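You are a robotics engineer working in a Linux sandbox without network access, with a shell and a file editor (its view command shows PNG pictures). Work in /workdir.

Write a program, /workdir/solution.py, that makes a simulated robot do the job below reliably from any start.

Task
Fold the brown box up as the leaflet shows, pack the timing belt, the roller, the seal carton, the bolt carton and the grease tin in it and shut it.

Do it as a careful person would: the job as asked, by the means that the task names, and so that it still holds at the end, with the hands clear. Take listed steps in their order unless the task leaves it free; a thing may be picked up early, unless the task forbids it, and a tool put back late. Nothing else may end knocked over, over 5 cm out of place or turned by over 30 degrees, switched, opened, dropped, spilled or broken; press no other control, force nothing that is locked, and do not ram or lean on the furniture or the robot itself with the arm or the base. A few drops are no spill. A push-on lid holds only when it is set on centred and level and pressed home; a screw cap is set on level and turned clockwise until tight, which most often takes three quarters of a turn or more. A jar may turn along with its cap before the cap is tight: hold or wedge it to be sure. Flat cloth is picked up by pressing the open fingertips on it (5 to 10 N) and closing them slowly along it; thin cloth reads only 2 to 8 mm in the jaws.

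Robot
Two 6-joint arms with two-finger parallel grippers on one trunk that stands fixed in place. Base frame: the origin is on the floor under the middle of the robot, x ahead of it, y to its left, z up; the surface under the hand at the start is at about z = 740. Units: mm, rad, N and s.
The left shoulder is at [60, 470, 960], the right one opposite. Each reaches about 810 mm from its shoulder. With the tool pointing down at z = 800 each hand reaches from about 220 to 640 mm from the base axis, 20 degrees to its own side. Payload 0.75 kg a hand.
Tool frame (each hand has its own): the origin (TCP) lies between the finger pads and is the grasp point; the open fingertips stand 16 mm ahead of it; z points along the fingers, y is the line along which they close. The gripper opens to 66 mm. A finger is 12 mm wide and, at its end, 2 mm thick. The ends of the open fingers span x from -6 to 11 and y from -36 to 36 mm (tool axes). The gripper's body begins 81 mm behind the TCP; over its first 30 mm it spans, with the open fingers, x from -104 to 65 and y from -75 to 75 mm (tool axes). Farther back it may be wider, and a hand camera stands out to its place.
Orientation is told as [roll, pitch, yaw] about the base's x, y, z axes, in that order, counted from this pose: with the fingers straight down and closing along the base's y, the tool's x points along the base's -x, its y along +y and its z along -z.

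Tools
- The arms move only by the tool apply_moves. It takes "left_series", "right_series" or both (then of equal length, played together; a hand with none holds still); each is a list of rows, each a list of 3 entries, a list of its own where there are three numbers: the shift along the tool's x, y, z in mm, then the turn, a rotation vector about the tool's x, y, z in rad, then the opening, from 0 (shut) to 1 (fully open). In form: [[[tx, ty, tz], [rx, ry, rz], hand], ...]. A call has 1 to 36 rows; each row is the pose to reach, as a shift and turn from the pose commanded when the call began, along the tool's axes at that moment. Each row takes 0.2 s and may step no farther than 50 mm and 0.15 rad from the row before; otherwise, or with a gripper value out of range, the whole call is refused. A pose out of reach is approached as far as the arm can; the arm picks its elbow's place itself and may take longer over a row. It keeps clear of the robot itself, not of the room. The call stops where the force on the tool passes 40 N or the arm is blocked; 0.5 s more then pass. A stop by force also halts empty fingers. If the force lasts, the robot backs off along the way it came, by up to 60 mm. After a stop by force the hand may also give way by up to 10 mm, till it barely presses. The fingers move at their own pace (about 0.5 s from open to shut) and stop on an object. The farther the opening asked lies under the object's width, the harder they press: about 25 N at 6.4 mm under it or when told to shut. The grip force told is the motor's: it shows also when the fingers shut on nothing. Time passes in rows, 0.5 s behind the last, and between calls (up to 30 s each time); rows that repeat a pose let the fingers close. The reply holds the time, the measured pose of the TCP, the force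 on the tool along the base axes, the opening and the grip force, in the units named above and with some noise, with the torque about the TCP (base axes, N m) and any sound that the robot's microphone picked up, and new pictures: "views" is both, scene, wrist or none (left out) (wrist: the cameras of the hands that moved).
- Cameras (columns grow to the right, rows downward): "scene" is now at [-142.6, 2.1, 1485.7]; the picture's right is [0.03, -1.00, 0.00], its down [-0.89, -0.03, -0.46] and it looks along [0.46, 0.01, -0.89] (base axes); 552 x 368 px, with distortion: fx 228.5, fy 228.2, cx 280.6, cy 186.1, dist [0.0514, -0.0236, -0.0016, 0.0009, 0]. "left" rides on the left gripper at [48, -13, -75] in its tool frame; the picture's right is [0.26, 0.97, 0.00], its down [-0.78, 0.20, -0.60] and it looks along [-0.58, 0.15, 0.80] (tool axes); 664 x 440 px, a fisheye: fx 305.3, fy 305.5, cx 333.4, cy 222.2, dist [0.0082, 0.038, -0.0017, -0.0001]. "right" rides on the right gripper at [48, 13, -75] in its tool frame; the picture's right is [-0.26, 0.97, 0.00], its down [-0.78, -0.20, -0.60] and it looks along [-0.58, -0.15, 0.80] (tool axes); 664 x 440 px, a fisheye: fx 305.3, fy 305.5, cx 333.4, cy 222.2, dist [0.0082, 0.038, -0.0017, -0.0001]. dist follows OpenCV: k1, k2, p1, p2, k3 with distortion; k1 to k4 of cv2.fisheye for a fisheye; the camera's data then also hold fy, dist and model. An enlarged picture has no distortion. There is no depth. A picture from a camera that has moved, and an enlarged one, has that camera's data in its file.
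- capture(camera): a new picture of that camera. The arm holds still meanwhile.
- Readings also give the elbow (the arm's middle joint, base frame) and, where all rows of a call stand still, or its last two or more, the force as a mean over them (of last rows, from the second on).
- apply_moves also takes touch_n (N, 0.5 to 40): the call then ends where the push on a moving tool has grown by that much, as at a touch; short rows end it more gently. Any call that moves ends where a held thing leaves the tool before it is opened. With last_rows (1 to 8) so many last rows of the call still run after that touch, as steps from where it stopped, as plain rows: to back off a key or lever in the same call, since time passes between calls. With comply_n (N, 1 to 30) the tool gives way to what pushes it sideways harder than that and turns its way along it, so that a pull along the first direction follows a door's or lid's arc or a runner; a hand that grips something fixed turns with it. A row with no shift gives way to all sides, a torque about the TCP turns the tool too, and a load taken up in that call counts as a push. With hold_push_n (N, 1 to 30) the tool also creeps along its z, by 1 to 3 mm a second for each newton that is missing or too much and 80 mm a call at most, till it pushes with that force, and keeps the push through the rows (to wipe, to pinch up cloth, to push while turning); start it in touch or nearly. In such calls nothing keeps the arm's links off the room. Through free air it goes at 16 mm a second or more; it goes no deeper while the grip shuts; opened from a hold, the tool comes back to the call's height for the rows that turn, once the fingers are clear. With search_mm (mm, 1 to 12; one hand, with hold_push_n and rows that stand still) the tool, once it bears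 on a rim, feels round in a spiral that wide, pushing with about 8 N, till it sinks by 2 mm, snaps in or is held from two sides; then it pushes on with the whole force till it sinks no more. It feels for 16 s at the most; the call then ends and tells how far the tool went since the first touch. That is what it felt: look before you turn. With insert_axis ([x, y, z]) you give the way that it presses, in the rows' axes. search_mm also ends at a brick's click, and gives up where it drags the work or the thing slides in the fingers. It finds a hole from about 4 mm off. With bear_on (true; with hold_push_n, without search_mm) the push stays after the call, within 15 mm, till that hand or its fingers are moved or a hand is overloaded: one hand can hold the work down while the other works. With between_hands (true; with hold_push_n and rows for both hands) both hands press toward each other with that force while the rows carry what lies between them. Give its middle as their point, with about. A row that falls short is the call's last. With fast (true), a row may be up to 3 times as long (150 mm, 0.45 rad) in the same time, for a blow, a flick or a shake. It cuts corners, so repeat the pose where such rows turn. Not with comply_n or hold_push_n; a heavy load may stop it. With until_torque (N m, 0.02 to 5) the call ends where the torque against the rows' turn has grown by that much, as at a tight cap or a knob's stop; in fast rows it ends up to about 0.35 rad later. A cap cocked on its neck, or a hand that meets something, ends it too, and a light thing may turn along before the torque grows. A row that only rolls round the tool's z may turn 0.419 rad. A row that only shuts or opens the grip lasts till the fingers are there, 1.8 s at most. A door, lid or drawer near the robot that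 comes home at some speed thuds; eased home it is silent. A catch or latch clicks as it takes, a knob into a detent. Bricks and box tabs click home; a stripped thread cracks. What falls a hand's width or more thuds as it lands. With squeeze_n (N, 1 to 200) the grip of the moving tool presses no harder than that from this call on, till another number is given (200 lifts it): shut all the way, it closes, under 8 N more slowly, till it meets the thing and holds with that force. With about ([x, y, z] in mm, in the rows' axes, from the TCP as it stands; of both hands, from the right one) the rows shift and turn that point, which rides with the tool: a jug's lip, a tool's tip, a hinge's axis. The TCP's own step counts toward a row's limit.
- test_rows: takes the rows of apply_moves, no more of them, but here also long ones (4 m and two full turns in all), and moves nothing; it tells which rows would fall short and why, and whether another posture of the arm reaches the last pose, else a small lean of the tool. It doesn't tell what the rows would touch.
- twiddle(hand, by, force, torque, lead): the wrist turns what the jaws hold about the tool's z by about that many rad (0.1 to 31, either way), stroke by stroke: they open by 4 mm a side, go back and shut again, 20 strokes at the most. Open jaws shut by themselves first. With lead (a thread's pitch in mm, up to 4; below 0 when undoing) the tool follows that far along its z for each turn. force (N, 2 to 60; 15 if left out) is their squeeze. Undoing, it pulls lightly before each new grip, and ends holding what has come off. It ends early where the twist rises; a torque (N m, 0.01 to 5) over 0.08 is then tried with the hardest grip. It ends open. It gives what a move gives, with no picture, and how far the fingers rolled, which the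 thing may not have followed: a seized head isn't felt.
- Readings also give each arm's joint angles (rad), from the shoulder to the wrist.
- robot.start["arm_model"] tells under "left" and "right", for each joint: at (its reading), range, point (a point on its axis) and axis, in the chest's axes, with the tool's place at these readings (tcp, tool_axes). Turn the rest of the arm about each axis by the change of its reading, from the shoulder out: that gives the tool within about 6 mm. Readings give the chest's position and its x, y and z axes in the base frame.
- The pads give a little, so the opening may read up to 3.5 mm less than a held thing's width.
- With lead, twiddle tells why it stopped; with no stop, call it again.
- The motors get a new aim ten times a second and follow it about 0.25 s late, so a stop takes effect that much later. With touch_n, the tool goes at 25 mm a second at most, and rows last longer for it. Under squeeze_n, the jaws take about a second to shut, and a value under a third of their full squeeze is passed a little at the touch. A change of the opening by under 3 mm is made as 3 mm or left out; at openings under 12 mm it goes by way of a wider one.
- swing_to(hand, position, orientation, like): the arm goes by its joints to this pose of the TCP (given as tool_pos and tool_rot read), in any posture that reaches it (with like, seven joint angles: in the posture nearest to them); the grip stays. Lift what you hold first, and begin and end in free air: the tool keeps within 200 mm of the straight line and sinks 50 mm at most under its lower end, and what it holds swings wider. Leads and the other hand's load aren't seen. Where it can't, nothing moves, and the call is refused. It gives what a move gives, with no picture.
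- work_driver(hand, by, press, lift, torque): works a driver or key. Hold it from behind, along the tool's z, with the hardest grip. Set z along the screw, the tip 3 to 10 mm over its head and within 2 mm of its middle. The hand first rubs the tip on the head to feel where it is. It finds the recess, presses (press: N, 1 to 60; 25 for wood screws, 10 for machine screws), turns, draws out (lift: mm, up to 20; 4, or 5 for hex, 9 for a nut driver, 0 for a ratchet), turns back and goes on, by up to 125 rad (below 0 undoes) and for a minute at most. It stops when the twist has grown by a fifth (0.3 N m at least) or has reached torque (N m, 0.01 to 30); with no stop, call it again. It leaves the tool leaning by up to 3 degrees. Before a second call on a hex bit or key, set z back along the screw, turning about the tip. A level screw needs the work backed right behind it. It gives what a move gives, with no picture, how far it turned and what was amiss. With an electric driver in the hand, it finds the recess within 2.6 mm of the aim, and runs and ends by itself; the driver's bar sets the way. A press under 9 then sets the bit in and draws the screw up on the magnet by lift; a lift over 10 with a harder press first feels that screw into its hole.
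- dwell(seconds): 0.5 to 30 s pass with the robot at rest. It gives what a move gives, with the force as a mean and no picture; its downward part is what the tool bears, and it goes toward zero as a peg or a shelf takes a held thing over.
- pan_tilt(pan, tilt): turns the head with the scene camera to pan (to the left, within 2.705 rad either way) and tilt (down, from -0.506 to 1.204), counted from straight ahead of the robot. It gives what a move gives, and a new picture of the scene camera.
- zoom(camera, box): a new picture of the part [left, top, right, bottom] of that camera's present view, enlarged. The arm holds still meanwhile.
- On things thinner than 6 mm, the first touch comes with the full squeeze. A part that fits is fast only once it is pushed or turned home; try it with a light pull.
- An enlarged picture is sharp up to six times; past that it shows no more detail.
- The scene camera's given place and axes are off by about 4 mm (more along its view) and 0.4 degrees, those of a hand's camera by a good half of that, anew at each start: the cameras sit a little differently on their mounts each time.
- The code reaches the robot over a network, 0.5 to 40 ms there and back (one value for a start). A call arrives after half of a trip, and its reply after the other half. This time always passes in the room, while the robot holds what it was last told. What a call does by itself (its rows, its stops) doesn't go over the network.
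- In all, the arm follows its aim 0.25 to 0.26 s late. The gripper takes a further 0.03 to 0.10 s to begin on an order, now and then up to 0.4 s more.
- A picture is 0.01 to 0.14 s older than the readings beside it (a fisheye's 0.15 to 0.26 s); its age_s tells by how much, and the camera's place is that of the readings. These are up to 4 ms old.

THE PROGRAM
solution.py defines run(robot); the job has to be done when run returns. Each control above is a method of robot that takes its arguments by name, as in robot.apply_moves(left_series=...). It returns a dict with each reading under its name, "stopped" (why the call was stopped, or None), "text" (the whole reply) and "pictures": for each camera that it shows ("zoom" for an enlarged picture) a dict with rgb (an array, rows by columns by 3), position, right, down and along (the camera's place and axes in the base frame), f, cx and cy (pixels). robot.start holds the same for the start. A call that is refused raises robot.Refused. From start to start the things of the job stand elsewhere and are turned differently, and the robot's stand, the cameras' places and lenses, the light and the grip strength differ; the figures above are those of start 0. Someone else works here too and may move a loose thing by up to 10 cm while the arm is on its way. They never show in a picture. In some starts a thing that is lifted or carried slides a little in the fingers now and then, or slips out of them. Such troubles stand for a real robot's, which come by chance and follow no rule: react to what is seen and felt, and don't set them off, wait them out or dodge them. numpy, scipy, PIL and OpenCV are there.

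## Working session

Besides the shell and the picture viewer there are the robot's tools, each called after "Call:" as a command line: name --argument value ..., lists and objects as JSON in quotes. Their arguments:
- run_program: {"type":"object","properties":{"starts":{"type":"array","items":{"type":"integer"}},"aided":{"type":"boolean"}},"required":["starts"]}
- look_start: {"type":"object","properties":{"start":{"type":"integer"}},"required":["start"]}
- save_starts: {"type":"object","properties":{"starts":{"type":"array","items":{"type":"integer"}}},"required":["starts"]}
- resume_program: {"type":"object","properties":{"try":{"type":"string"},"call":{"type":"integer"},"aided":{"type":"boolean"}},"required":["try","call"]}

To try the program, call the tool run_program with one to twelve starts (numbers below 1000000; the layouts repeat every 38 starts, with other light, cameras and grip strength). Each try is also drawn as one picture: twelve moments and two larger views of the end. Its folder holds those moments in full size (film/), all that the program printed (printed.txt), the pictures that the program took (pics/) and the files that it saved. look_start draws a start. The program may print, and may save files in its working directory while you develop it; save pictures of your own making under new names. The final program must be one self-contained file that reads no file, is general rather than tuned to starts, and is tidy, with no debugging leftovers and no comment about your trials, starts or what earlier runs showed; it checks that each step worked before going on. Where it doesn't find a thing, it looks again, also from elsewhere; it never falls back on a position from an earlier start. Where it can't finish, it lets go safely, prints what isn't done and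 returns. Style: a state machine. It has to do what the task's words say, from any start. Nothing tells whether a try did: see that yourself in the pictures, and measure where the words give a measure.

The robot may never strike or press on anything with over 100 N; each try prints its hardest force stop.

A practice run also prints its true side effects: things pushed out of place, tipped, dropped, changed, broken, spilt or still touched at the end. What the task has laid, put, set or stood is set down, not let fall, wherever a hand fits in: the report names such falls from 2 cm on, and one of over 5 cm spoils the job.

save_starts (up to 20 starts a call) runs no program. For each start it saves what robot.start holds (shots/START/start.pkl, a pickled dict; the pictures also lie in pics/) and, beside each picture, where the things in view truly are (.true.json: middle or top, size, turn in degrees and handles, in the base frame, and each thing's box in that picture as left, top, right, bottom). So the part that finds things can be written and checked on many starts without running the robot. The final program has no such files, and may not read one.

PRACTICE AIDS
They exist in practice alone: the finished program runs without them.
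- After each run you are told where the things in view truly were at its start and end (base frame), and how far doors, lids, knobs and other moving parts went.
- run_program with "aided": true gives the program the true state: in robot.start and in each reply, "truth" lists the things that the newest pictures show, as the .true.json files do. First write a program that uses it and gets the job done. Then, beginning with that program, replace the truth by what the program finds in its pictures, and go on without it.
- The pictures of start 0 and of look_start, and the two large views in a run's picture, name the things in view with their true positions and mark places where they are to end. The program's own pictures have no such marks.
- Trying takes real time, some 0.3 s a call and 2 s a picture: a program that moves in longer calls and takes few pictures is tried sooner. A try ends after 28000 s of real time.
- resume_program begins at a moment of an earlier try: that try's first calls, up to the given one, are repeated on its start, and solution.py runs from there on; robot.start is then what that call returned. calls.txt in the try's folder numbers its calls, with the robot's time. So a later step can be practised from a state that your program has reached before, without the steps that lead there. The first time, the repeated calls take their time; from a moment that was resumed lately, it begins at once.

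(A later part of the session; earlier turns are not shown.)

View /workdir/dev/sheet_177.png

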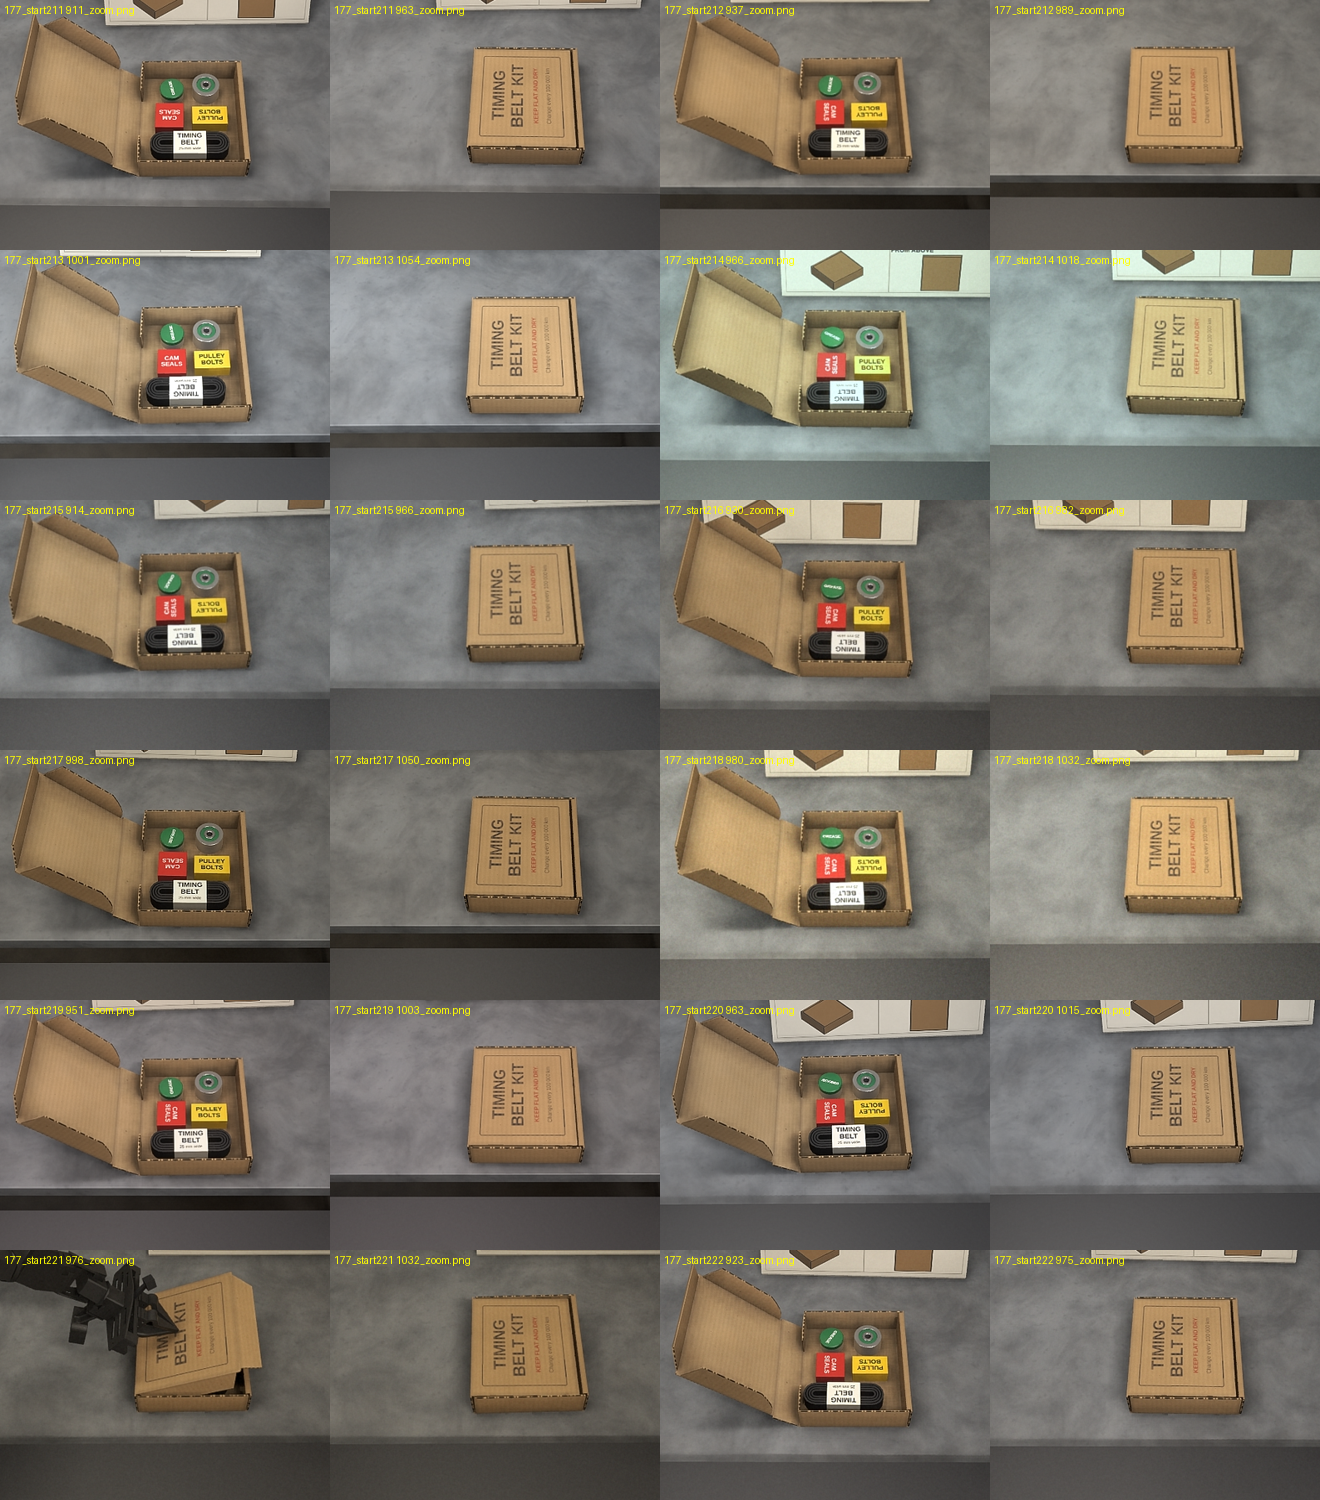

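```bash
cd /workdir && cat dev/sheet2.py | head -40; D=$(ls -d */177_start221 2>/dev/null || find . -maxdepth 3 -type d -name '177_start221'); echo $D; ls $D/pics | grep -E 'zoom.png|scene.png' | tail -24; cat $D/printed.txt | tail -20; tail -130 $D/calls.txt | cut -c1-170
```

```text
import sys, glob, re
from PIL import Image, ImageDraw
run = sys.argv[1]
dirs = sorted(glob.glob(f'runs/{run}_start*'), key=lambda d: int(d.split('start')[1]))
W, H = 330, 250
sheet = Image.new('RGB', (4 * W, ((len(dirs) + 1) // 2) * H))
for n, d in enumerate(dirs):
    z = sorted(glob.glob(d + '/pics/*_zoom.png'), key=lambda p: int(re.search(r'(\d+)_zoom', p).group(1)))
    for k, p in enumerate((z[-5], z[-1])):
        im = Image.open(p).convert('RGB'); w, h = im.size
        im = im.crop((int(w * .2), int(h * .12), int(w * .92), int(h * .9))).resize((W, H))
        ImageDraw.Draw(im).text((4, 4), d.split('/')[1] + ' ' + p.split('/')[-1], fill=(255, 255, 0))
        sheet.paste(im, (((n % 2) * 2 + k) * W, (n // 2) * H))
sheet.save(f'dev/sheet_{run}.png')
runs/177_start221
845_zoom.png
846_zoom.png
847_zoom.png
848_zoom.png
866_zoom.png
867_zoom.png
868_zoom.png
869_zoom.png
889_zoom.png
890_zoom.png
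891_zoom.png
892_zoom.png
902_zoom.png
903_zoom.png
923_zoom.png
924_zoom.png
925_zoom.png
926_zoom.png
947_zoom.png
948_zoom.png
949_zoom.png
956_zoom.png
963_zoom.png
976_zoom.png
Failed to pack the bolt carton: the bolt carton is not in the fingers.
Failed to shut the box: the lid does not stay shut.
The box is folded, packed and shut.
838 1592.0 s apply_moves
839 1595.8 s apply_moves
840 1595.8 s zoom
841 1595.9 s zoom
842 1599.6 s apply_moves
843 1600.5 s apply_moves
844 1601.9 s apply_moves
845 1602.8 s apply_moves
846 1603.8 s apply_moves
847 1604.7 s apply_moves
848 1606.5 s apply_moves
849 1607.6 s apply_moves
850 1617.3 s apply_moves
851 1619.8 s apply_moves
852 1620.6 s apply_moves
853 1621.6 s apply_moves
854 1622.5 s apply_moves
855 1623.6 s apply_moves
856 1624.5 s apply_moves
857 1625.8 s apply_moves
858 1627.8 s apply_moves
859 1635.5 s apply_moves
860 1636.5 s apply_moves
861 1636.5 s zoom
862 1636.6 s zoom
863 1637.0 s zoom
864 1637.1 s zoom
865 1643.2 s apply_moves
866 1644.1 s apply_moves
867 1645.5 s apply_moves
868 1646.4 s apply_moves
869 1647.4 s apply_moves
870 1648.3 s apply_moves
871 1650.5 s apply_moves
872 1651.7 s apply_moves
873 1661.5 s apply_moves
874 1664.2 s apply_moves
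875 1664.9 s apply_moves
876 1665.9 s apply_moves
877 1666.8 s apply_moves
878 1667.7 s apply_moves
879 1668.7 s apply_moves
880 1670.0 s apply_moves
881 1671.9 s apply_moves
882 1679.7 s apply_moves
883 1680.5 s apply_moves
884 1680.5 s zoom
885 1680.6 s zoom
886 1680.9 s zoom
887 1687.1 s apply_moves
888 1688.0 s apply_moves
889 1689.0 s apply_moves
890 1689.9 s apply_moves
891 1694.0 s apply_moves
892 1695.7 s apply_moves
893 1695.8 s zoom
894 1699.0 s apply_moves
895 1699.8 s apply_moves
896 1700.7 s apply_moves
897 1701.6 s apply_moves
898 1705.9 s apply_moves
899 1707.7 s apply_moves
900 1707.7 s zoom
901 1713.2 s apply_moves
902 1717.7 s apply_moves
903 1719.0 s apply_moves
904 1720.4 s apply_moves
905 1721.7 s apply_moves
906 1723.0 s apply_moves
907 1724.4 s apply_moves
908 1725.7 s apply_moves
909 1726.7 s apply_moves
910 1727.6 s apply_moves
911 1728.7 s apply_moves
912 1733.2 s apply_moves
913 1733.3 s zoom
914 1738.2 s apply_moves
915 1739.1 s apply_moves
916 1740.0 s apply_moves
917 1741.0 s apply_moves
918 1742.1 s apply_moves
919 1743.6 s apply_moves
920 1744.6 s apply_moves
921 1745.5 s apply_moves
922 1747.0 s apply_moves
923 1748.4 s apply_moves
924 1749.5 s apply_moves
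925 1750.7 s apply_moves
926 1751.6 s apply_moves
927 1752.8 s apply_moves
928 1754.1 s apply_moves
929 1755.6 s apply_moves
930 1756.6 s apply_moves
931 1757.4 s apply_moves
932 1758.8 s apply_moves
933 1760.5 s apply_moves
934 1766.5 s apply_moves
935 1771.4 s apply_moves
936 1777.0 s apply_moves
937 1777.0 s zoom
938 1777.2 s zoom
939 1784.4 s apply_moves
940 1785.8 s apply_moves
941 1786.9 s apply_moves
942 1791.4 s apply_moves
943 1791.4 s zoom
944 1796.3 s apply_moves
945 1797.3 s apply_moves
946 1798.2 s apply_moves
947 1799.1 s apply_moves
948 1800.5 s apply_moves
949 1801.8 s apply_moves
950 1802.7 s apply_moves
951 1803.8 s apply_moves
952 1805.4 s apply_moves
953 1807.0 s apply_moves
954 1808.4 s apply_moves
955 1809.5 s apply_moves
956 1810.6 s apply_moves
957 1811.6 s apply_moves
958 1812.9 s apply_moves
959 1814.3 s apply_moves
960 1815.2 s apply_moves
961 1816.0 s apply_moves
962 1817.3 s apply_moves
963 1819.0 s apply_moves
964 1825.2 s apply_moves
965 1830.1 s apply_moves
966 1835.7 s apply_moves
967 1835.7 s zoom
```

```bash
cd /workdir && python3 - <<'E'
import glob,re
from PIL import Image, ImageDraw
d='runs/177_start221'
z=sorted(glob.glob(d+'/pics/*.png'), key=lambda p:int(re.search(r'/(\d+)_',p).group(1)))
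print([p.split('/')[-1] for p in z[-20:]])
z=[p for p in z if 'zoom' in p][-11:]
W,H=440,330
s=Image.new('RGB',(4*W,3*H))
for i,p in enumerate(z):
    im=Image.open(p).convert('RGB'); w,h=im.size
    im=im.resize((W,H)); im=im.point(lambda v:min(255,int(v*1.4)))
    ImageDraw.Draw(im).text((4,4),p.split('/')[-1],fill=(255,255,0))
    s.paste(im,((i%4)*W,(i//4)*H))
s.save('dev/s221.png')
E
ls runs/177_start221 runs/177_start221/film; grep -n "def shut" -A150 src/p6_job.py | sed -n 1,230p
```

```text
['193_right.png', '770_zoom.png', '846_zoom.png', '824_zoom.png', '976_zoom.png', '013_right.png', '591_left.png', '324_zoom.png', '454_zoom.png', '956_zoom.png', '298_zoom.png', '144_zoom.png', '419_right.png', '386_zoom.png', '844_zoom.png', '644_zoom.png', '305_zoom.png', '871_left.png', '061_left.png', '238_right.png']
runs/177_start221:
calls.txt
film
film.png
pics
printed.txt
solution.py

runs/177_start221/film:
00_0s.png
01_51s.png
02_105s.png
03_167s.png
04_275s.png
05_428s.png
06_667s.png
07_826s.png
08_1020s.png
09_1270s.png
10_1567s.png
11_1836s.png
277:    def shut(self):
278-        bench = self.bench
279-        self.park()
280-        self.opening()
281-        if bench.box.angles['lid'] < 40:
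282-            bench.expect(flap=min(54, bench.box.angles['flap']))
283-            for side in SIDES.values():
284-                self.spread(self.right, side)
285-                bench.look()
286-            self.park()
287-        self.swing_lid(self.left, LID_OVER)
288-        bench.look('lid')
289-        self.tuck_flap(self.right, self.left)
290-        self.park()
291-        self.right.wait(5)
292-        bench.look('lid', 'flap')
293-        if bench.agreement < 0.93 or sum(map(bench.box.angles.get, BACK)) < 175 or bench.box.angles['flap'] < 42:
294-            raise Trouble('the lid does not stay shut')
295-
296-
297-def run(robot):
298-    Job(robot).run()
```

View /workdir/dev/s221.png

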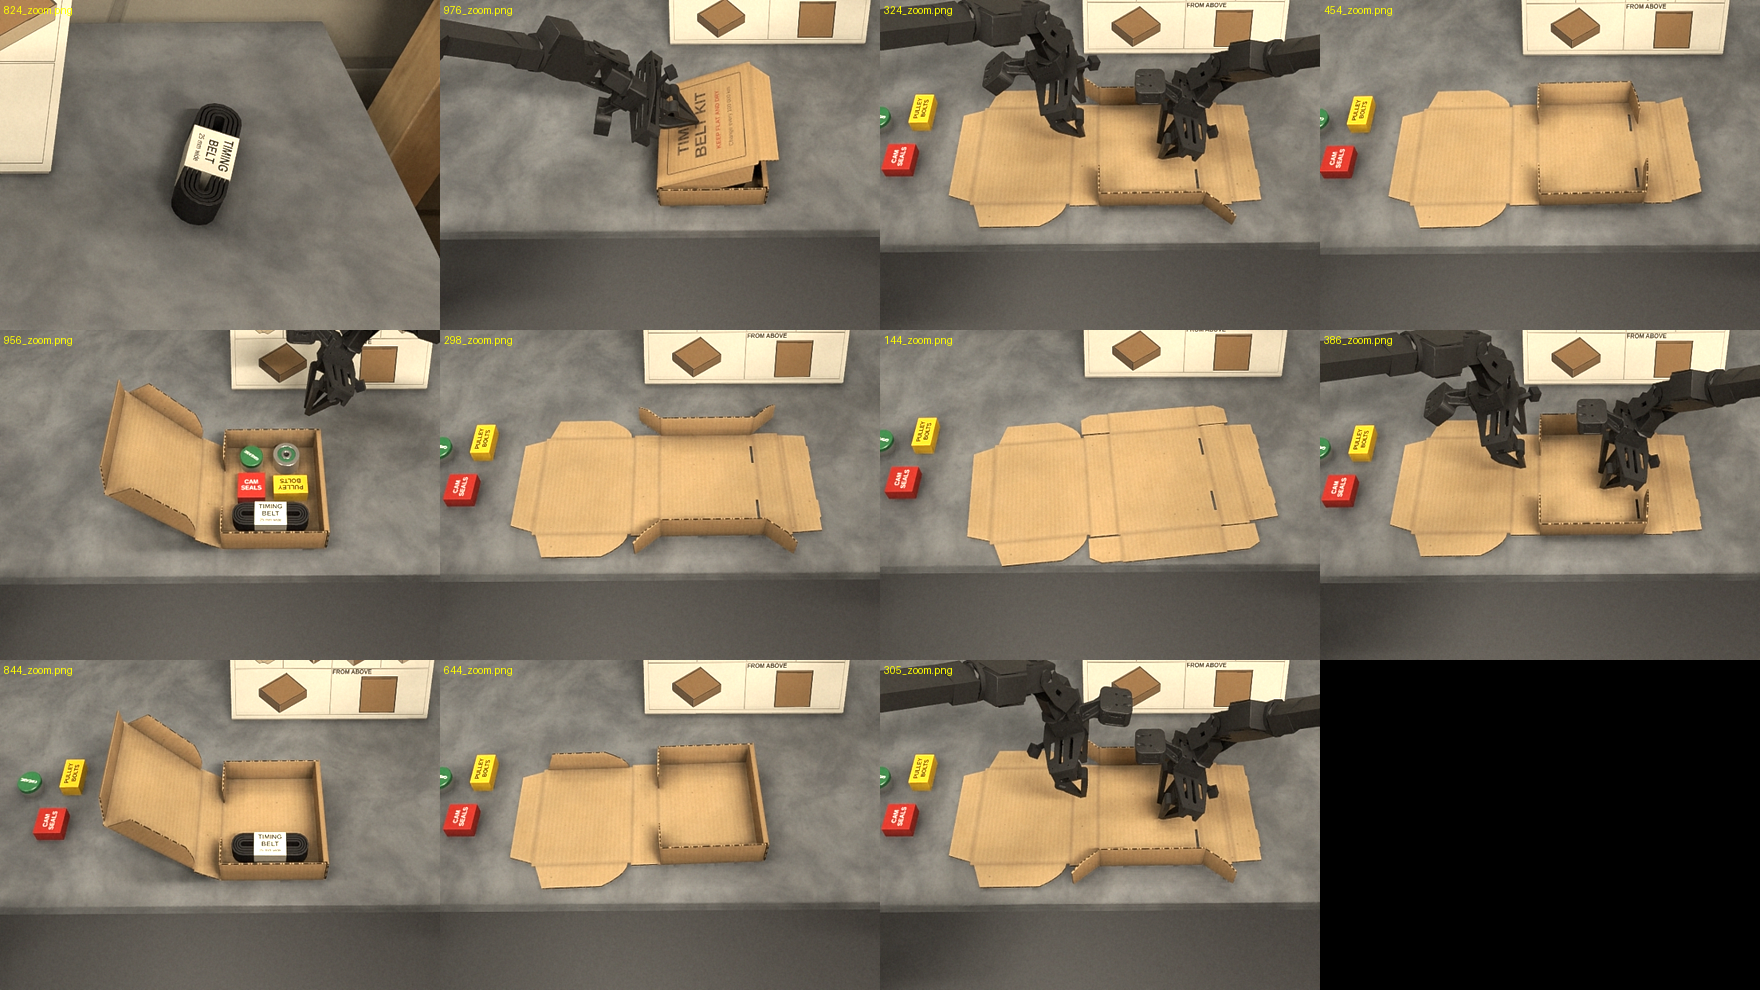

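```bash
cd /workdir && python3 - <<'E'
import glob,re,os
from PIL import Image, ImageDraw
d='runs/177_start221'
z=sorted(glob.glob(d+'/pics/*.png'), key=lambda p:int(os.path.basename(p).split('_')[0]))
print([p.split('/')[-1] for p in z[-14:]])
z=[p for p in z if 'zoom' in p][-8:]
W,H=480,400
s=Image.new('RGB',(4*W,2*H))
for i,p in enumerate(z):
    im=Image.open(p).convert('RGB'); w,h=im.size
    im=im.crop((int(w*.25),int(h*.1),int(w*.9),int(h*.8))).resize((W,H)); im=im.point(lambda v:min(255,int(v*1.4)))
    ImageDraw.Draw(im).text((4,4),p.split('/')[-1],fill=(255,255,0))
    s.paste(im,((i%4)*W,(i//4)*H))
s.save('dev/s221.png')
E
grep -n "def tuck_flap" -A75 src/p5_skills.py
```

```text
['924_zoom.png', '925_zoom.png', '926_zoom.png', '928_left.png', '947_zoom.png', '948_zoom.png', '949_zoom.png', '956_zoom.png', '963_zoom.png', '976_zoom.png', '1001_zoom.png', '1002_zoom.png', '1007_zoom.png', '1032_zoom.png']
425:    def tuck_flap(self, arm, backstop):
426-        """With one finger on the lid and one on the flap, bend the flap in and steer it down behind the front wall."""
427-        box, opening, bias = self.bench.box, 48, np.zeros(3)
428-
429-        def on_flap(lid, flap, radius=28):
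430-            return lid_point(90, lid, LID, 0) + radius * heading(90 + lid + flap) + 2 * heading(lid + flap)
431-
432-        def way(lid, front, forward=0, down=1):
433-            along = [lid_point(90, lid, s, -2.5) for s in np.arange(100, LID, 0.25)]
434-            rear = min(along, key=lambda p: abs(np.linalg.norm(p - front) - opening) + 1000 * (p[0] < front[0]))
435-            lean = np.degrees(np.arctan2(*(rear - front)[::-1]))
436-            return Way(box.at(0, *rear) + bias, box.tool(EY, -lean * EY), opening, box.axes @ (0, forward, -down))
437-
438-        first = way(72, on_flap(72, min(48, box.angles['flap'] - 6)))
439-        arm.travel(Way(first.tip + 60 * UP, first.axes, opening), self.bench.solids(box=True), 1)
440-        bias += arm.descend(first._replace(push=ZERO), (45, 30, 15), 1).tip - first.tip
441-        arm.move(first._replace(tip=first.tip + bias), finger=1, step=5)
442-
443-        stop = Way(box.at(0, 106, 38), box.tool(-EX, 45 * EY), 0)
444-        backstop.move(Way(backstop.tip() + 10 * UP, stop.axes, 0), stop._replace(tip=stop.tip + 45 * UP))
445-        stop = backstop.descend(stop, (30, 15))
446-        backstop.move(stop, Way(stop.tip - 8.5 * box.axes[:, 1], stop.axes, 0, -2 * box.axes[:, 1], 4))
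447-
448-        def gets_to(lid, front, forward=0, down=1):
449-            rows = arm.line([way(lid, front, forward, down)], 1, step=5, turn=0.04)
450-            counter = Way(stop.tip - 8.5 * box.axes[:, 1], stop.axes, 0, -(2 + forward) * box.axes[:, 1], len(rows))
451-            self.body.play({arm: rows, backstop: backstop.line([counter])})
452-            error = way(lid, front).tip - bias - arm.tip(1)
453-            if error[2] > -5:
454-                bias[:] += 0.4 * error
455-            return error[2] > -5
456-
457-        for flap, forward in (60, 1), (80, 3), (104, 4.5):
458-            gets_to(72, on_flap(72, flap), forward)
459-        for farther in (0, 3, 6, 9):
460-            gets_to(76, on_flap(76, 104, 27) + (farther, 0), 5 + farther / 3)
461-            if gets_to(80, (farther - 78, 58), 5.5 + farther / 3) and gets_to(83, (-84, 58), 1):
462-                break
463-        else:
464-            raise Trouble('the flap does not go in behind the front wall')
465-        for stage in (87, (-89, 56), 0, 2), (90, (-89, 52), 0, 4), (90, (-89, 52), 0, 6):
466-            gets_to(*stage)
467-        arm.shift(80 * UP)
468-        backstop.move(Way(backstop.tip() + box.axes @ (0, 30, 10), stop.axes, 0), step=5)
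469-        self.bench.expect(back_wall=90, lid=90, flap=90)
470-
471-
472-# The front wall's, its top's and the inner wall's angles; the wrist's lean; the opening; how far behind the edge
473-# the finger pushes; the push on the card and the push toward the box; the share of the error that is taken up.
474-FRONT_ROLL = (
475-    ((10, 12, 10), 46, 0, 8, 1, 2, 0),
476-    ((24, 15, 22), 46, 0, 8, 2, 2, 0.7),
477-    ((45, 17, 24), 44, 20, 12, 3, 0, 0),
478-    ((60, 20, 25), 42, 50, 14, 3, 0, 0.7),
479-    ((70, 26, 27), 40, 66, 14, 3, 0, 0.7),
480-    ((75, 36, 33), 35, 66, 14, 3, 0, 0.7),
481-    ((78, 50, 44), 28, 66, 13, 4, 0, 0),
482-    ((80, 64, 54), 17, 58, 11, 5, 0, 0),
483-    ((83, 75, 63), 10, 44, 10, 5, 0, -1),
484-    ((86, 84, 73), 5, 27, 10, 4, 2, -1),
485-    ((90, 90, 90), 0, 5, 12, 0, 3, 0),
486-)
487-# The back wall's and the lid's angles, how far along the lid the fingertips are, the wrist's lean, the push.
488-LID_UP = ((28, 10, 150, 48, 1), (47, 13, 150, 48, 1), (62, 14, 150, 48, 1), (76, 14, 140, 48, 1), (90, 12, 130, 45, 1))
489-LID_OVER = (*LID_UP, (90, 35, 120, 42, 1), (90, 48, 115, 42, 1), (90, 58, 100, 44, 1), (90, 70, 70, 48, 2))
490-
491-
492-def lid_point(back, lid, along, inside):
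493-    """Y and height of a point `along` the lid from its crease and `inside` it."""
494-    return (HALF_Y, 1.5) + WALL * heading(back) + along * heading(back + lid) + inside * heading(back + lid + 90)
495-
496-
497-# How an item is held: the angle between the closing line and the item's length, and the lean about that line.
498-Grip = namedtuple('Grip', 'across lean')
499-# What folding needs free, as corners in the box frame: the blank with room for fingers, and for the front roll.
500-ELBOW_ROOM = (((-178, -215), (178, 330)), ((-110, 0), (110, 385)), ((0, -350), (90, 0)))
```

View /workdir/dev/s221.png

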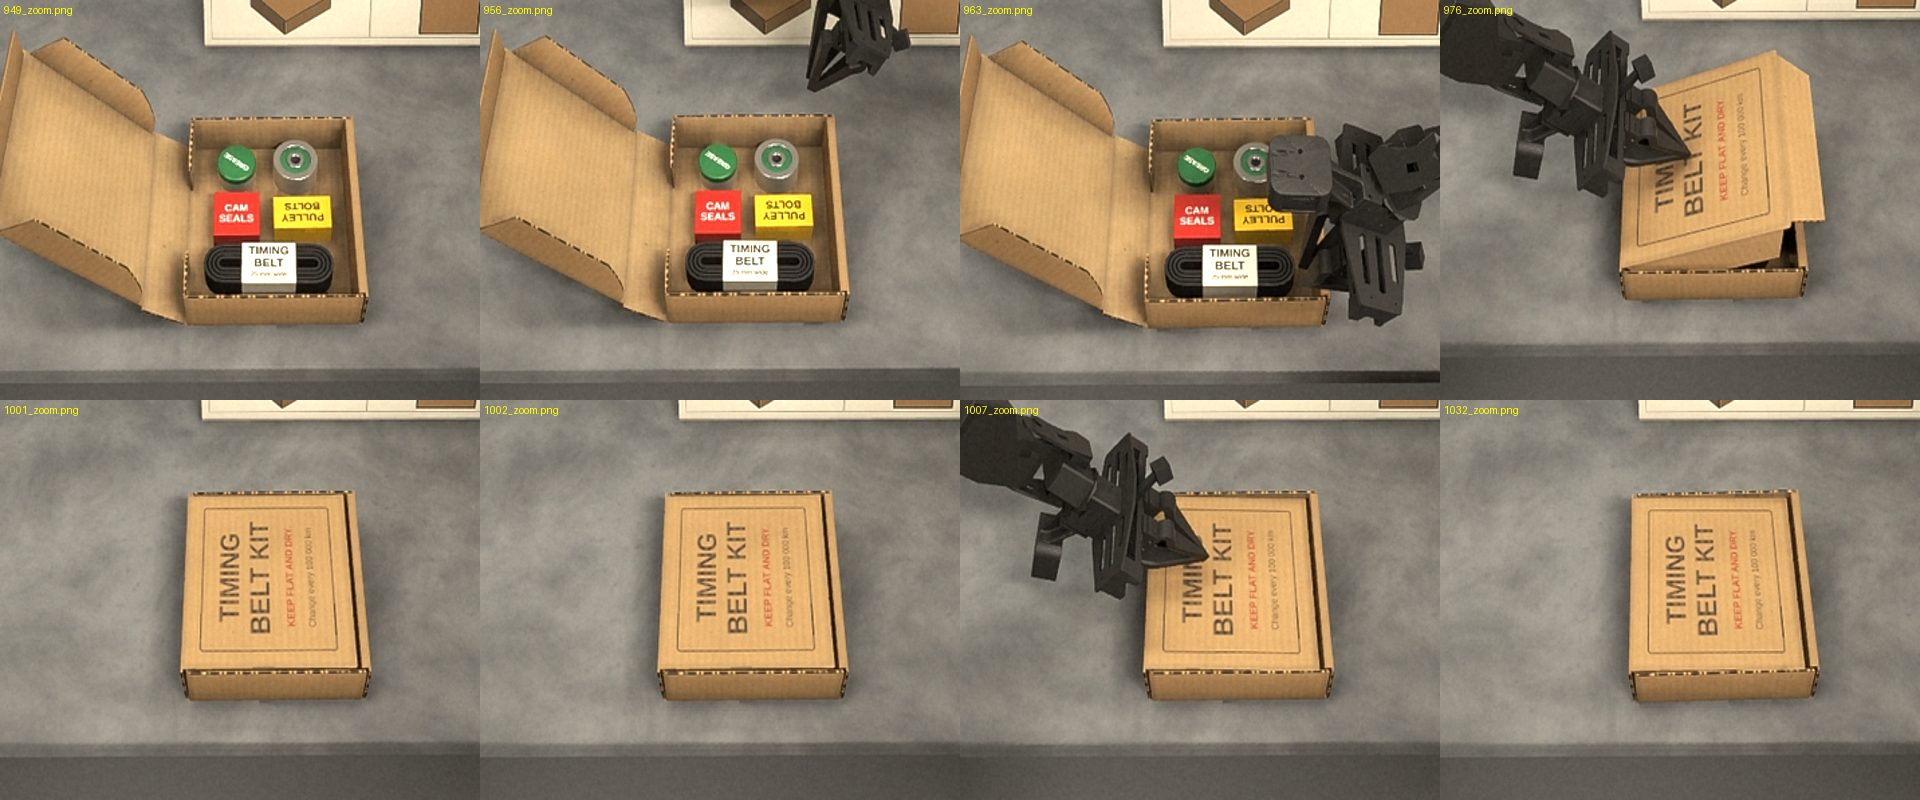

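```bash
cd /workdir && ls dev | head -100 | tr '\n' ' '; echo; grep -n "def look" -A62 src/p4_bench.py | sed -n 1,130p; cat runs/177_start221/pics/1001_zoom.json
```

```text
a10.py a11.py a12.py a13.py a14.py a15.py a16.py a17.py a5.py a6.py a7.py a8.py a9.py b1.py b2.py b3.py b4.py base.py build.sh c1.py cal_obs.pkl cam.py cmp205.png col.py craft dbg.py drop.py dry.py e1.py e10.py e11.py e12.py e13.py e14.py e15.py e16.py e17.py e18.py e19.py e2.py e20.py e21.py e22.py e23.py e24.py e25.py e26.py e27.py e28.py e29.py e3.py e30.py e31.py e32.py e33.py e34.py e35.py e36.py e37.py e38.py e39.py e4.py e40.py e41.py e5.py e6.py e7.py e8.py e9.py ed.py ev.sh final_154.py final_161.py final_163.py final_166.py final_173.py final_176.py fold.py g.sh glare.py glare2.py h.py kin.py last.sh lib0.py lid.py lidstat.py log.sh look160.png look164.png look164b.png look165.png look168.png look_y.png mk.sh mo.py mont.py mv.sh mv2.sh mv3.sh 
148:    def look(self, *loose, arm=None):
149-        """Measure the box's place and creases from the head, and from a hand too if one is given."""
150-        views = [self.emptied(self.zoom_box())] + ([self.emptied(self.wrist(arm))] if arm else [])
151-        box, agreement = fit_box(views, self.box, loose, self.bent)
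152-        if agreement < 0.9:
153-            views[0] = self.emptied(self.zoom_table((180, -500), (760, 500)))
154-            box, agreement = max((box, agreement), fit_box(views, search_box(views[0], self.box), loose, self.bent),
155-                                 fit_box(views, self.box, {*loose, *self.bent}), key=lambda fit: fit[1])
156-        if agreement < 0.8:
157-            raise Trouble('the box does not look as expected')
158-        self.move_box(box)
159-        self.agreement = agreement
160-        self.bent.update(loose)
161-        return views[0]
162-
163-    def move_box(self, box):
164-        """Note where the box is now; what lies in it goes along."""
165-        for item in self.contents():
166-            item.foot, item.turn = box.at(*self.box.local(item.foot)), item.turn + box.place[2] - self.box.place[2]
167-        self.box = box
168-
169-    def expect(self, **angles):
170-        self.box = self.box.changed(angles={name.replace('_', ' '): angle for name, angle in angles.items()})
171-
172-
{"position": [-133.5, 0.1, 1495.5], "right": [0.0006, -1.0, 0.0], "down": [-0.8122, -0.0005, -0.5834], "along": [0.5834, 0.0003, -0.8122], "f": 611.8, "cx": 325.6, "cy": 153.1, "age_s": 0.028}
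```

```bash
cd /workdir && cat src/p6_job.py
```

```text
# ------------------------------------------------------------------------------------------- the job

LOCKED = (*FRONT, 'far side', 'near side', 'far front ear', 'near front ear')
TRIES = 9


class Job(Folding, Carrying):
    """The state machine. A state that works leads to the next; one that fails leads by 'recover' back to itself."""

    def __init__(self, robot):
        body = Body(robot)
        super().__init__(body, Bench(body))
        self.states = {
            'survey the table': self.survey,
            'calibrate the arms': self.calibrate,
            **{f'raise the {end} side': partial(self.side, end) for end in ('far', 'near')},
            **{f'fold the {end} {row} ear in': partial(self.ear, end, row)
               for end in ('near', 'far') for row in ('back', 'front')},
            'bend the inner wall': self.inner_wall,
            'lock the front wall': self.front,
            **{f'raise the {end} wing': partial(self.wing, end) for end in ('far', 'near')},
            'raise the flap': self.flap,
            'slide the box between the hands': self.centre,
            'raise the lid': self.raise_lid,
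            **{f'pack the {name}': partial(self.pack, name) for name in KINDS},
            'shut the box': self.shut,
        }
        self.todo, self.failures = list(self.states), Counter()

    def run(self):
        state = self.todo[0]
        while state != 'end':
            state = self.recover() if state == 'recover' else self.attempt(state)
        print('Not done: ' + ', '.join(self.todo) + '.' if self.todo else 'The box is folded, packed and shut.')

    def attempt(self, state):
        try:
            self.states[state]()
        except Exception as trouble:
            print(f'Failed to {state}: {trouble}.')
            self.failures[state] += 1
            return 'recover'
        self.todo.remove(state)
        return self.todo[0] if self.todo else 'end'

    def recover(self):
        """Take the hands out of the work; then try again, or give up."""
        for _ in range(3):
            try:
                for arm in sorted(self.body.arms, key=lambda arm: -arm.tip()[2]):
                    if arm.tip()[2] < TABLE + 240:
                        self.withdraw(arm)
                self.park()
                break
            except Exception as trouble:
                print(f'Failed to clear the hands: {trouble}.')
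        return self.todo[0] if self.failures[self.todo[0]] < TRIES else 'end'

    # ---- getting ready

    def survey(self):
        self.park()
        self.bench.survey(self.failures['survey the table'])

    def calibrate(self):
        """Photograph the flat blank from many poses of each hand; this tells the joints' and cameras' errors."""
        bench, random = self.bench, np.random.default_rng(sum(self.failures.values()))
        views = [bench.look()]
        for arm, span in (self.right, (-170, 30)), (self.left, (30, 280)):
            ways, solids = [], bench.solids(box=True)
            for x, y, z, turn, way_of_lean, lean in random.uniform((-130, span[0], 60, -50, -25, 0),
                                                                   (110, span[1], 150, 140, 115, 40), (300, 6)):
                axes = tool_axes(np.r_[heading(90 + arm.sign * turn), 0], -lean * np.r_[heading(arm.sign * way_of_lean), 0])
                way = Way(bench.box.at(x, y, z), axes, OPEN)
                if len(ways) < 10 and arm.ease([way], solids, room=40) > 0.8:
                    ways.append(way)
            for way in sorted(ways, key=lambda way: arm.solve(way)[5]):
                arm.travel(way, solids, margin=25)
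                views.append(bench.wrist(arm))
            self.park(arm)
        before = bench.box
        bench.look()
        if np.linalg.norm(bench.box.origin - before.origin) > 3:
            raise Trouble('the blank has been moved')
        bench.box, bench.errors = fit_cameras(views, bench.box)
        for arm in self.body.arms:
            arm.set_offsets(bench.errors[arm.name][6:])
        self.survey()

    def bring(self, goal, low, high, areas=()):
        """Drag the box to `goal` unless it stands between `low` and `high`; clear its way and these areas of items."""
        bench = self.bench
        for _ in range(12):
            self.park()
            bench.spot(bench.look())
            for name in sorted(KINDS.keys() - bench.items.keys()):
                self.locate(name)
            place = bench.box.place
            there = np.all((place >= low) & (place <= high))
            boxes = [bench.box.changed(share * (goal - place) * (not there)) for share in np.linspace(0.2, 1, 5)]
            in_way = [item for item in bench.items.values() if intrudes(item, boxes[-1], areas)
                      or not there and any(intrudes(item, box, BLANK) for box in boxes)]
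            if in_way:
                self.put_aside(self.locate(in_way[0].name), boxes)
            elif there:
                return
            else:
                self.drag(boxes[-1])
        raise Trouble('the box does not come to its place')

    def prepare(self, near=0, far=142, turn=0, farthest=406, landing=0):
        """Make room for folding work that reaches this far from the box's middle toward and away from the robot.

        A finger is to come down on the table as far as `landing` in front of the box's middle.
        """
        landing += self.bench.edge
        low, high = max(PLATFORM_EDGE + near, landing, 345), min(self.bench.leaflet[0] - far, max(farthest, landing + 14))
        low = min(low, high - 8)
        spare = min(7, (high - low) / 2)
        self.bring((np.clip(402, low + spare, high - spare), -60, turn), (low, -68, turn - 0.04), (high, -52, turn + 0.04),
                   ELBOW_ROOM)

    def release(self, holder):
        self.park(holder.other)
        self.lift_off(holder)

    # ---- folding

    @staticmethod
    def side_flap(end):
        return Flap(f'{end} side', np.array([SIDES[end] * HALF_X, -50, 0]), -SIDES[end] * EX, WALL, -10 * EY, 0.35, 12, 154)

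    def side(self, end):
        if end == 'far':
            self.prepare(far=163, farthest=392)
        elif self.bench.leaflet[0] > 548:
            self.prepare(near=211, landing=168)
        else:
            self.prepare(near=207, far=128, turn=0.09)
        self.hold(self.left, (-28 if end == 'far' else 0, 55), EX, 40, OPEN, 26)
        self.raise_flap(self.right, self.side_flap(end), 84, -80, (f'{end} front ear', f'{end} back ear'))
        self.release(self.left)

    def ear(self, end, row):
        name, arm, y = f'{end} {row} ear', *((self.right, -1) if row == 'front' else (self.left, 1))
        self.prepare(**{end: 158 if end == 'far' else 193})
        if row == 'front':
            self.hold(self.left, (0, 42), EX, 40, 52, 26)
        else:
            self.hold(self.right, (0, -20), -EX, -25, 30, 26)
        for top in (146, 149, 152, None):
            angle = self.peer(arm, 115 * y, name)[name]
            if angle > 72:
                return self.release(arm.other)
            if top:
                self.bench.expect(**{name: self.turn_ear(arm, SIDES[end], y, angle, top + 3 * y)})
        raise Trouble(f'the {name} does not stay in')

    def inner_wall(self):
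        self.prepare()
        flap = Flap('inner wall', np.array([-15, -143, 0]), EY, 49.3, ZERO, 0, 0, 0)
        for vigour in (5, 5, 7, 9, 9):
            angles = self.peer(self.right, -160, 'wall top')
            bend = angles['wall top'] + angles['inner wall']
            if bend > 12:
                return
            bend = self.pinch(self.right, flap, bend * (bend > 4), vigour, inset=9, farthest=40)
            self.bench.expect(wall_top=bend / 2, inner_wall=0)
        raise Trouble('the inner wall does not stay up')

    def front_stands(self):
        angles = self.peer(self.right, -120, *FRONT, height=110)
        stands = angles['front wall'] > 80 and sum(map(angles.get, FRONT)) > 200
        if stands:
            self.bench.expect(**dict.fromkeys(LOCKED, 90))
        return stands

    def front(self):
        bench, right, x = self.bench, self.right, 45
        self.park()
        bench.look(*FRONT)
        self.prepare(far=170)
        self.hold(self.left, (0, 45), EX, 40, 8, 26)
        if self.front_stands():
            self.approach(right, Way(bench.box.at(x, -80, 22), bench.box.tool(EY), 40))
        else:
            for end in SIDES:
                angle = self.peer(right, -80, f'{end} side')[f'{end} side']
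                if angle < 88:
                    self.sweep(right, self.side_flap(end), angle, 96)
            angles = self.peer(right, -150, *FRONT, height=110)
            self.body.clicks = 0
            (self.shove_front if sum(map(angles.get, FRONT)) > 130 else self.roll_front)(right, x)
            bench.expect(**dict.fromkeys(LOCKED, 90))
        self.lock_front(right, x, self.left)
        if self.body.clicks:
            self.seat_front()
        self.park(self.left)
        if not (self.front_stands() and self.body.clicks):
            raise Trouble('the tabs did not click into their slots')
        bench.bent -= set(LOCKED)

    def wing(self, end):
        if end == 'far':
            self.prepare(far=150)
        else:
            self.prepare(near=208, far=115, landing=156)
        self.hold(self.right, (-45 if end == 'far' else 0, 164), EX, -36, 20, 24)
        lean = EY * (4 if end == 'far' else 10)
        flap = Flap(f'{end} wing', np.array([SIDES[end] * WING_X, 272, 0]), -SIDES[end] * EX, 40, lean, 0.28, 10, 158)
        self.raise_flap(self.left, flap, 88, 290)
        self.release(self.right)

    def flap(self):
        """The flap is bent only part of the way: its spring against the front wall is what keeps the lid shut."""
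        self.prepare(far=115)
        self.hold(self.right, (-35, 164), EX, -36, 20, 24)
        self.raise_flap(self.left, Flap('flap', np.array([0, 312.7, 0]), -EY, FLAP, ZERO, 0.3, 10, 96), 46, 320)
        self.release(self.right)

    # ---- packing and shutting

    def centre(self):
        self.bring((371, -15, 0), (365, -35, -0.07), (388, 5, 0.07))

    def pack(self, name):
        """Set an item down at its place in the box. One that has fallen in is taken up again, if that can be done."""
        bench, set_down = self.bench, False
        for attempt in range(7):
            self.park()
            bench.look()
            item = self.locate(name)
            goal, inside = self.slot(item), bench.in_box(item) and not item.tipped
            if inside and set_down and np.linalg.norm(item.foot[:2] - goal.foot[:2]) < 9 and bench.wall_gap(item) > 5:
                return
            rating, *how = self.plan(item, self.either_way(goal))
            if inside and (set_down and rating < 0.1 or attempt + self.failures[f'pack the {name}'] > 4):
                return
            if rating > 0.1:
                self.carry(item, *how)
                set_down = True
            else:
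                self.put_aside(item, [bench.box])
        raise Trouble(f'the {name} does not get into the box')

    def opening(self):
        """Measure how far the lid has come round, from 0 (flat on the table) to 180 degrees (shut)."""
        self.bench.look(*BACK)
        return sum(map(self.bench.box.angles.get, BACK))

    def raise_lid(self):
        """Bring the back wall upright, with the lid on it. Let go, it springs half of the way back."""
        self.park()
        self.opening()
        self.hold(self.right, (0, -10), EX, -24, 30, 26)
        for _ in range(3):
            if self.opening() > 12:
                break
            self.peer(self.left, 115)
            for side in SIDES.values():
                self.turn_ear(self.left, side, 1, 72, 104)
            self.peer(self.left, 280, 'near wing')
            self.lift_lid(self.left)
            self.bench.expect(back_wall=12, lid=12)
            self.park(self.left)
        else:
            raise Trouble('the lid does not stay up')
        self.swing_lid(self.left, LID_UP)
        self.left.move(self.peg(70, 8, 140, 48), self.peg(40, 0, 150, 48), self.peg(28, 0, 190, 48), step=15)
        self.bench.expect(back_wall=48, lid=6)
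        self.release(self.right)
        self.park()
        self.opening()
        if self.bench.box.angles['back wall'] < 20:
            raise Trouble('the back wall did not come up')

    def shut(self):
        bench = self.bench
        self.park()
        self.opening()
        if bench.box.angles['lid'] < 40:
            bench.expect(flap=min(54, bench.box.angles['flap']))
            for side in SIDES.values():
                self.spread(self.right, side)
                bench.look()
            self.park()
        self.swing_lid(self.left, LID_OVER)
        bench.look('lid')
        self.tuck_flap(self.right, self.left)
        self.park()
        self.right.wait(5)
        bench.look('lid', 'flap')
        if bench.agreement < 0.93 or sum(map(bench.box.angles.get, BACK)) < 175 or bench.box.angles['flap'] < 42:
            raise Trouble('the lid does not stay shut')


def run(robot):
    Job(robot).run()
```

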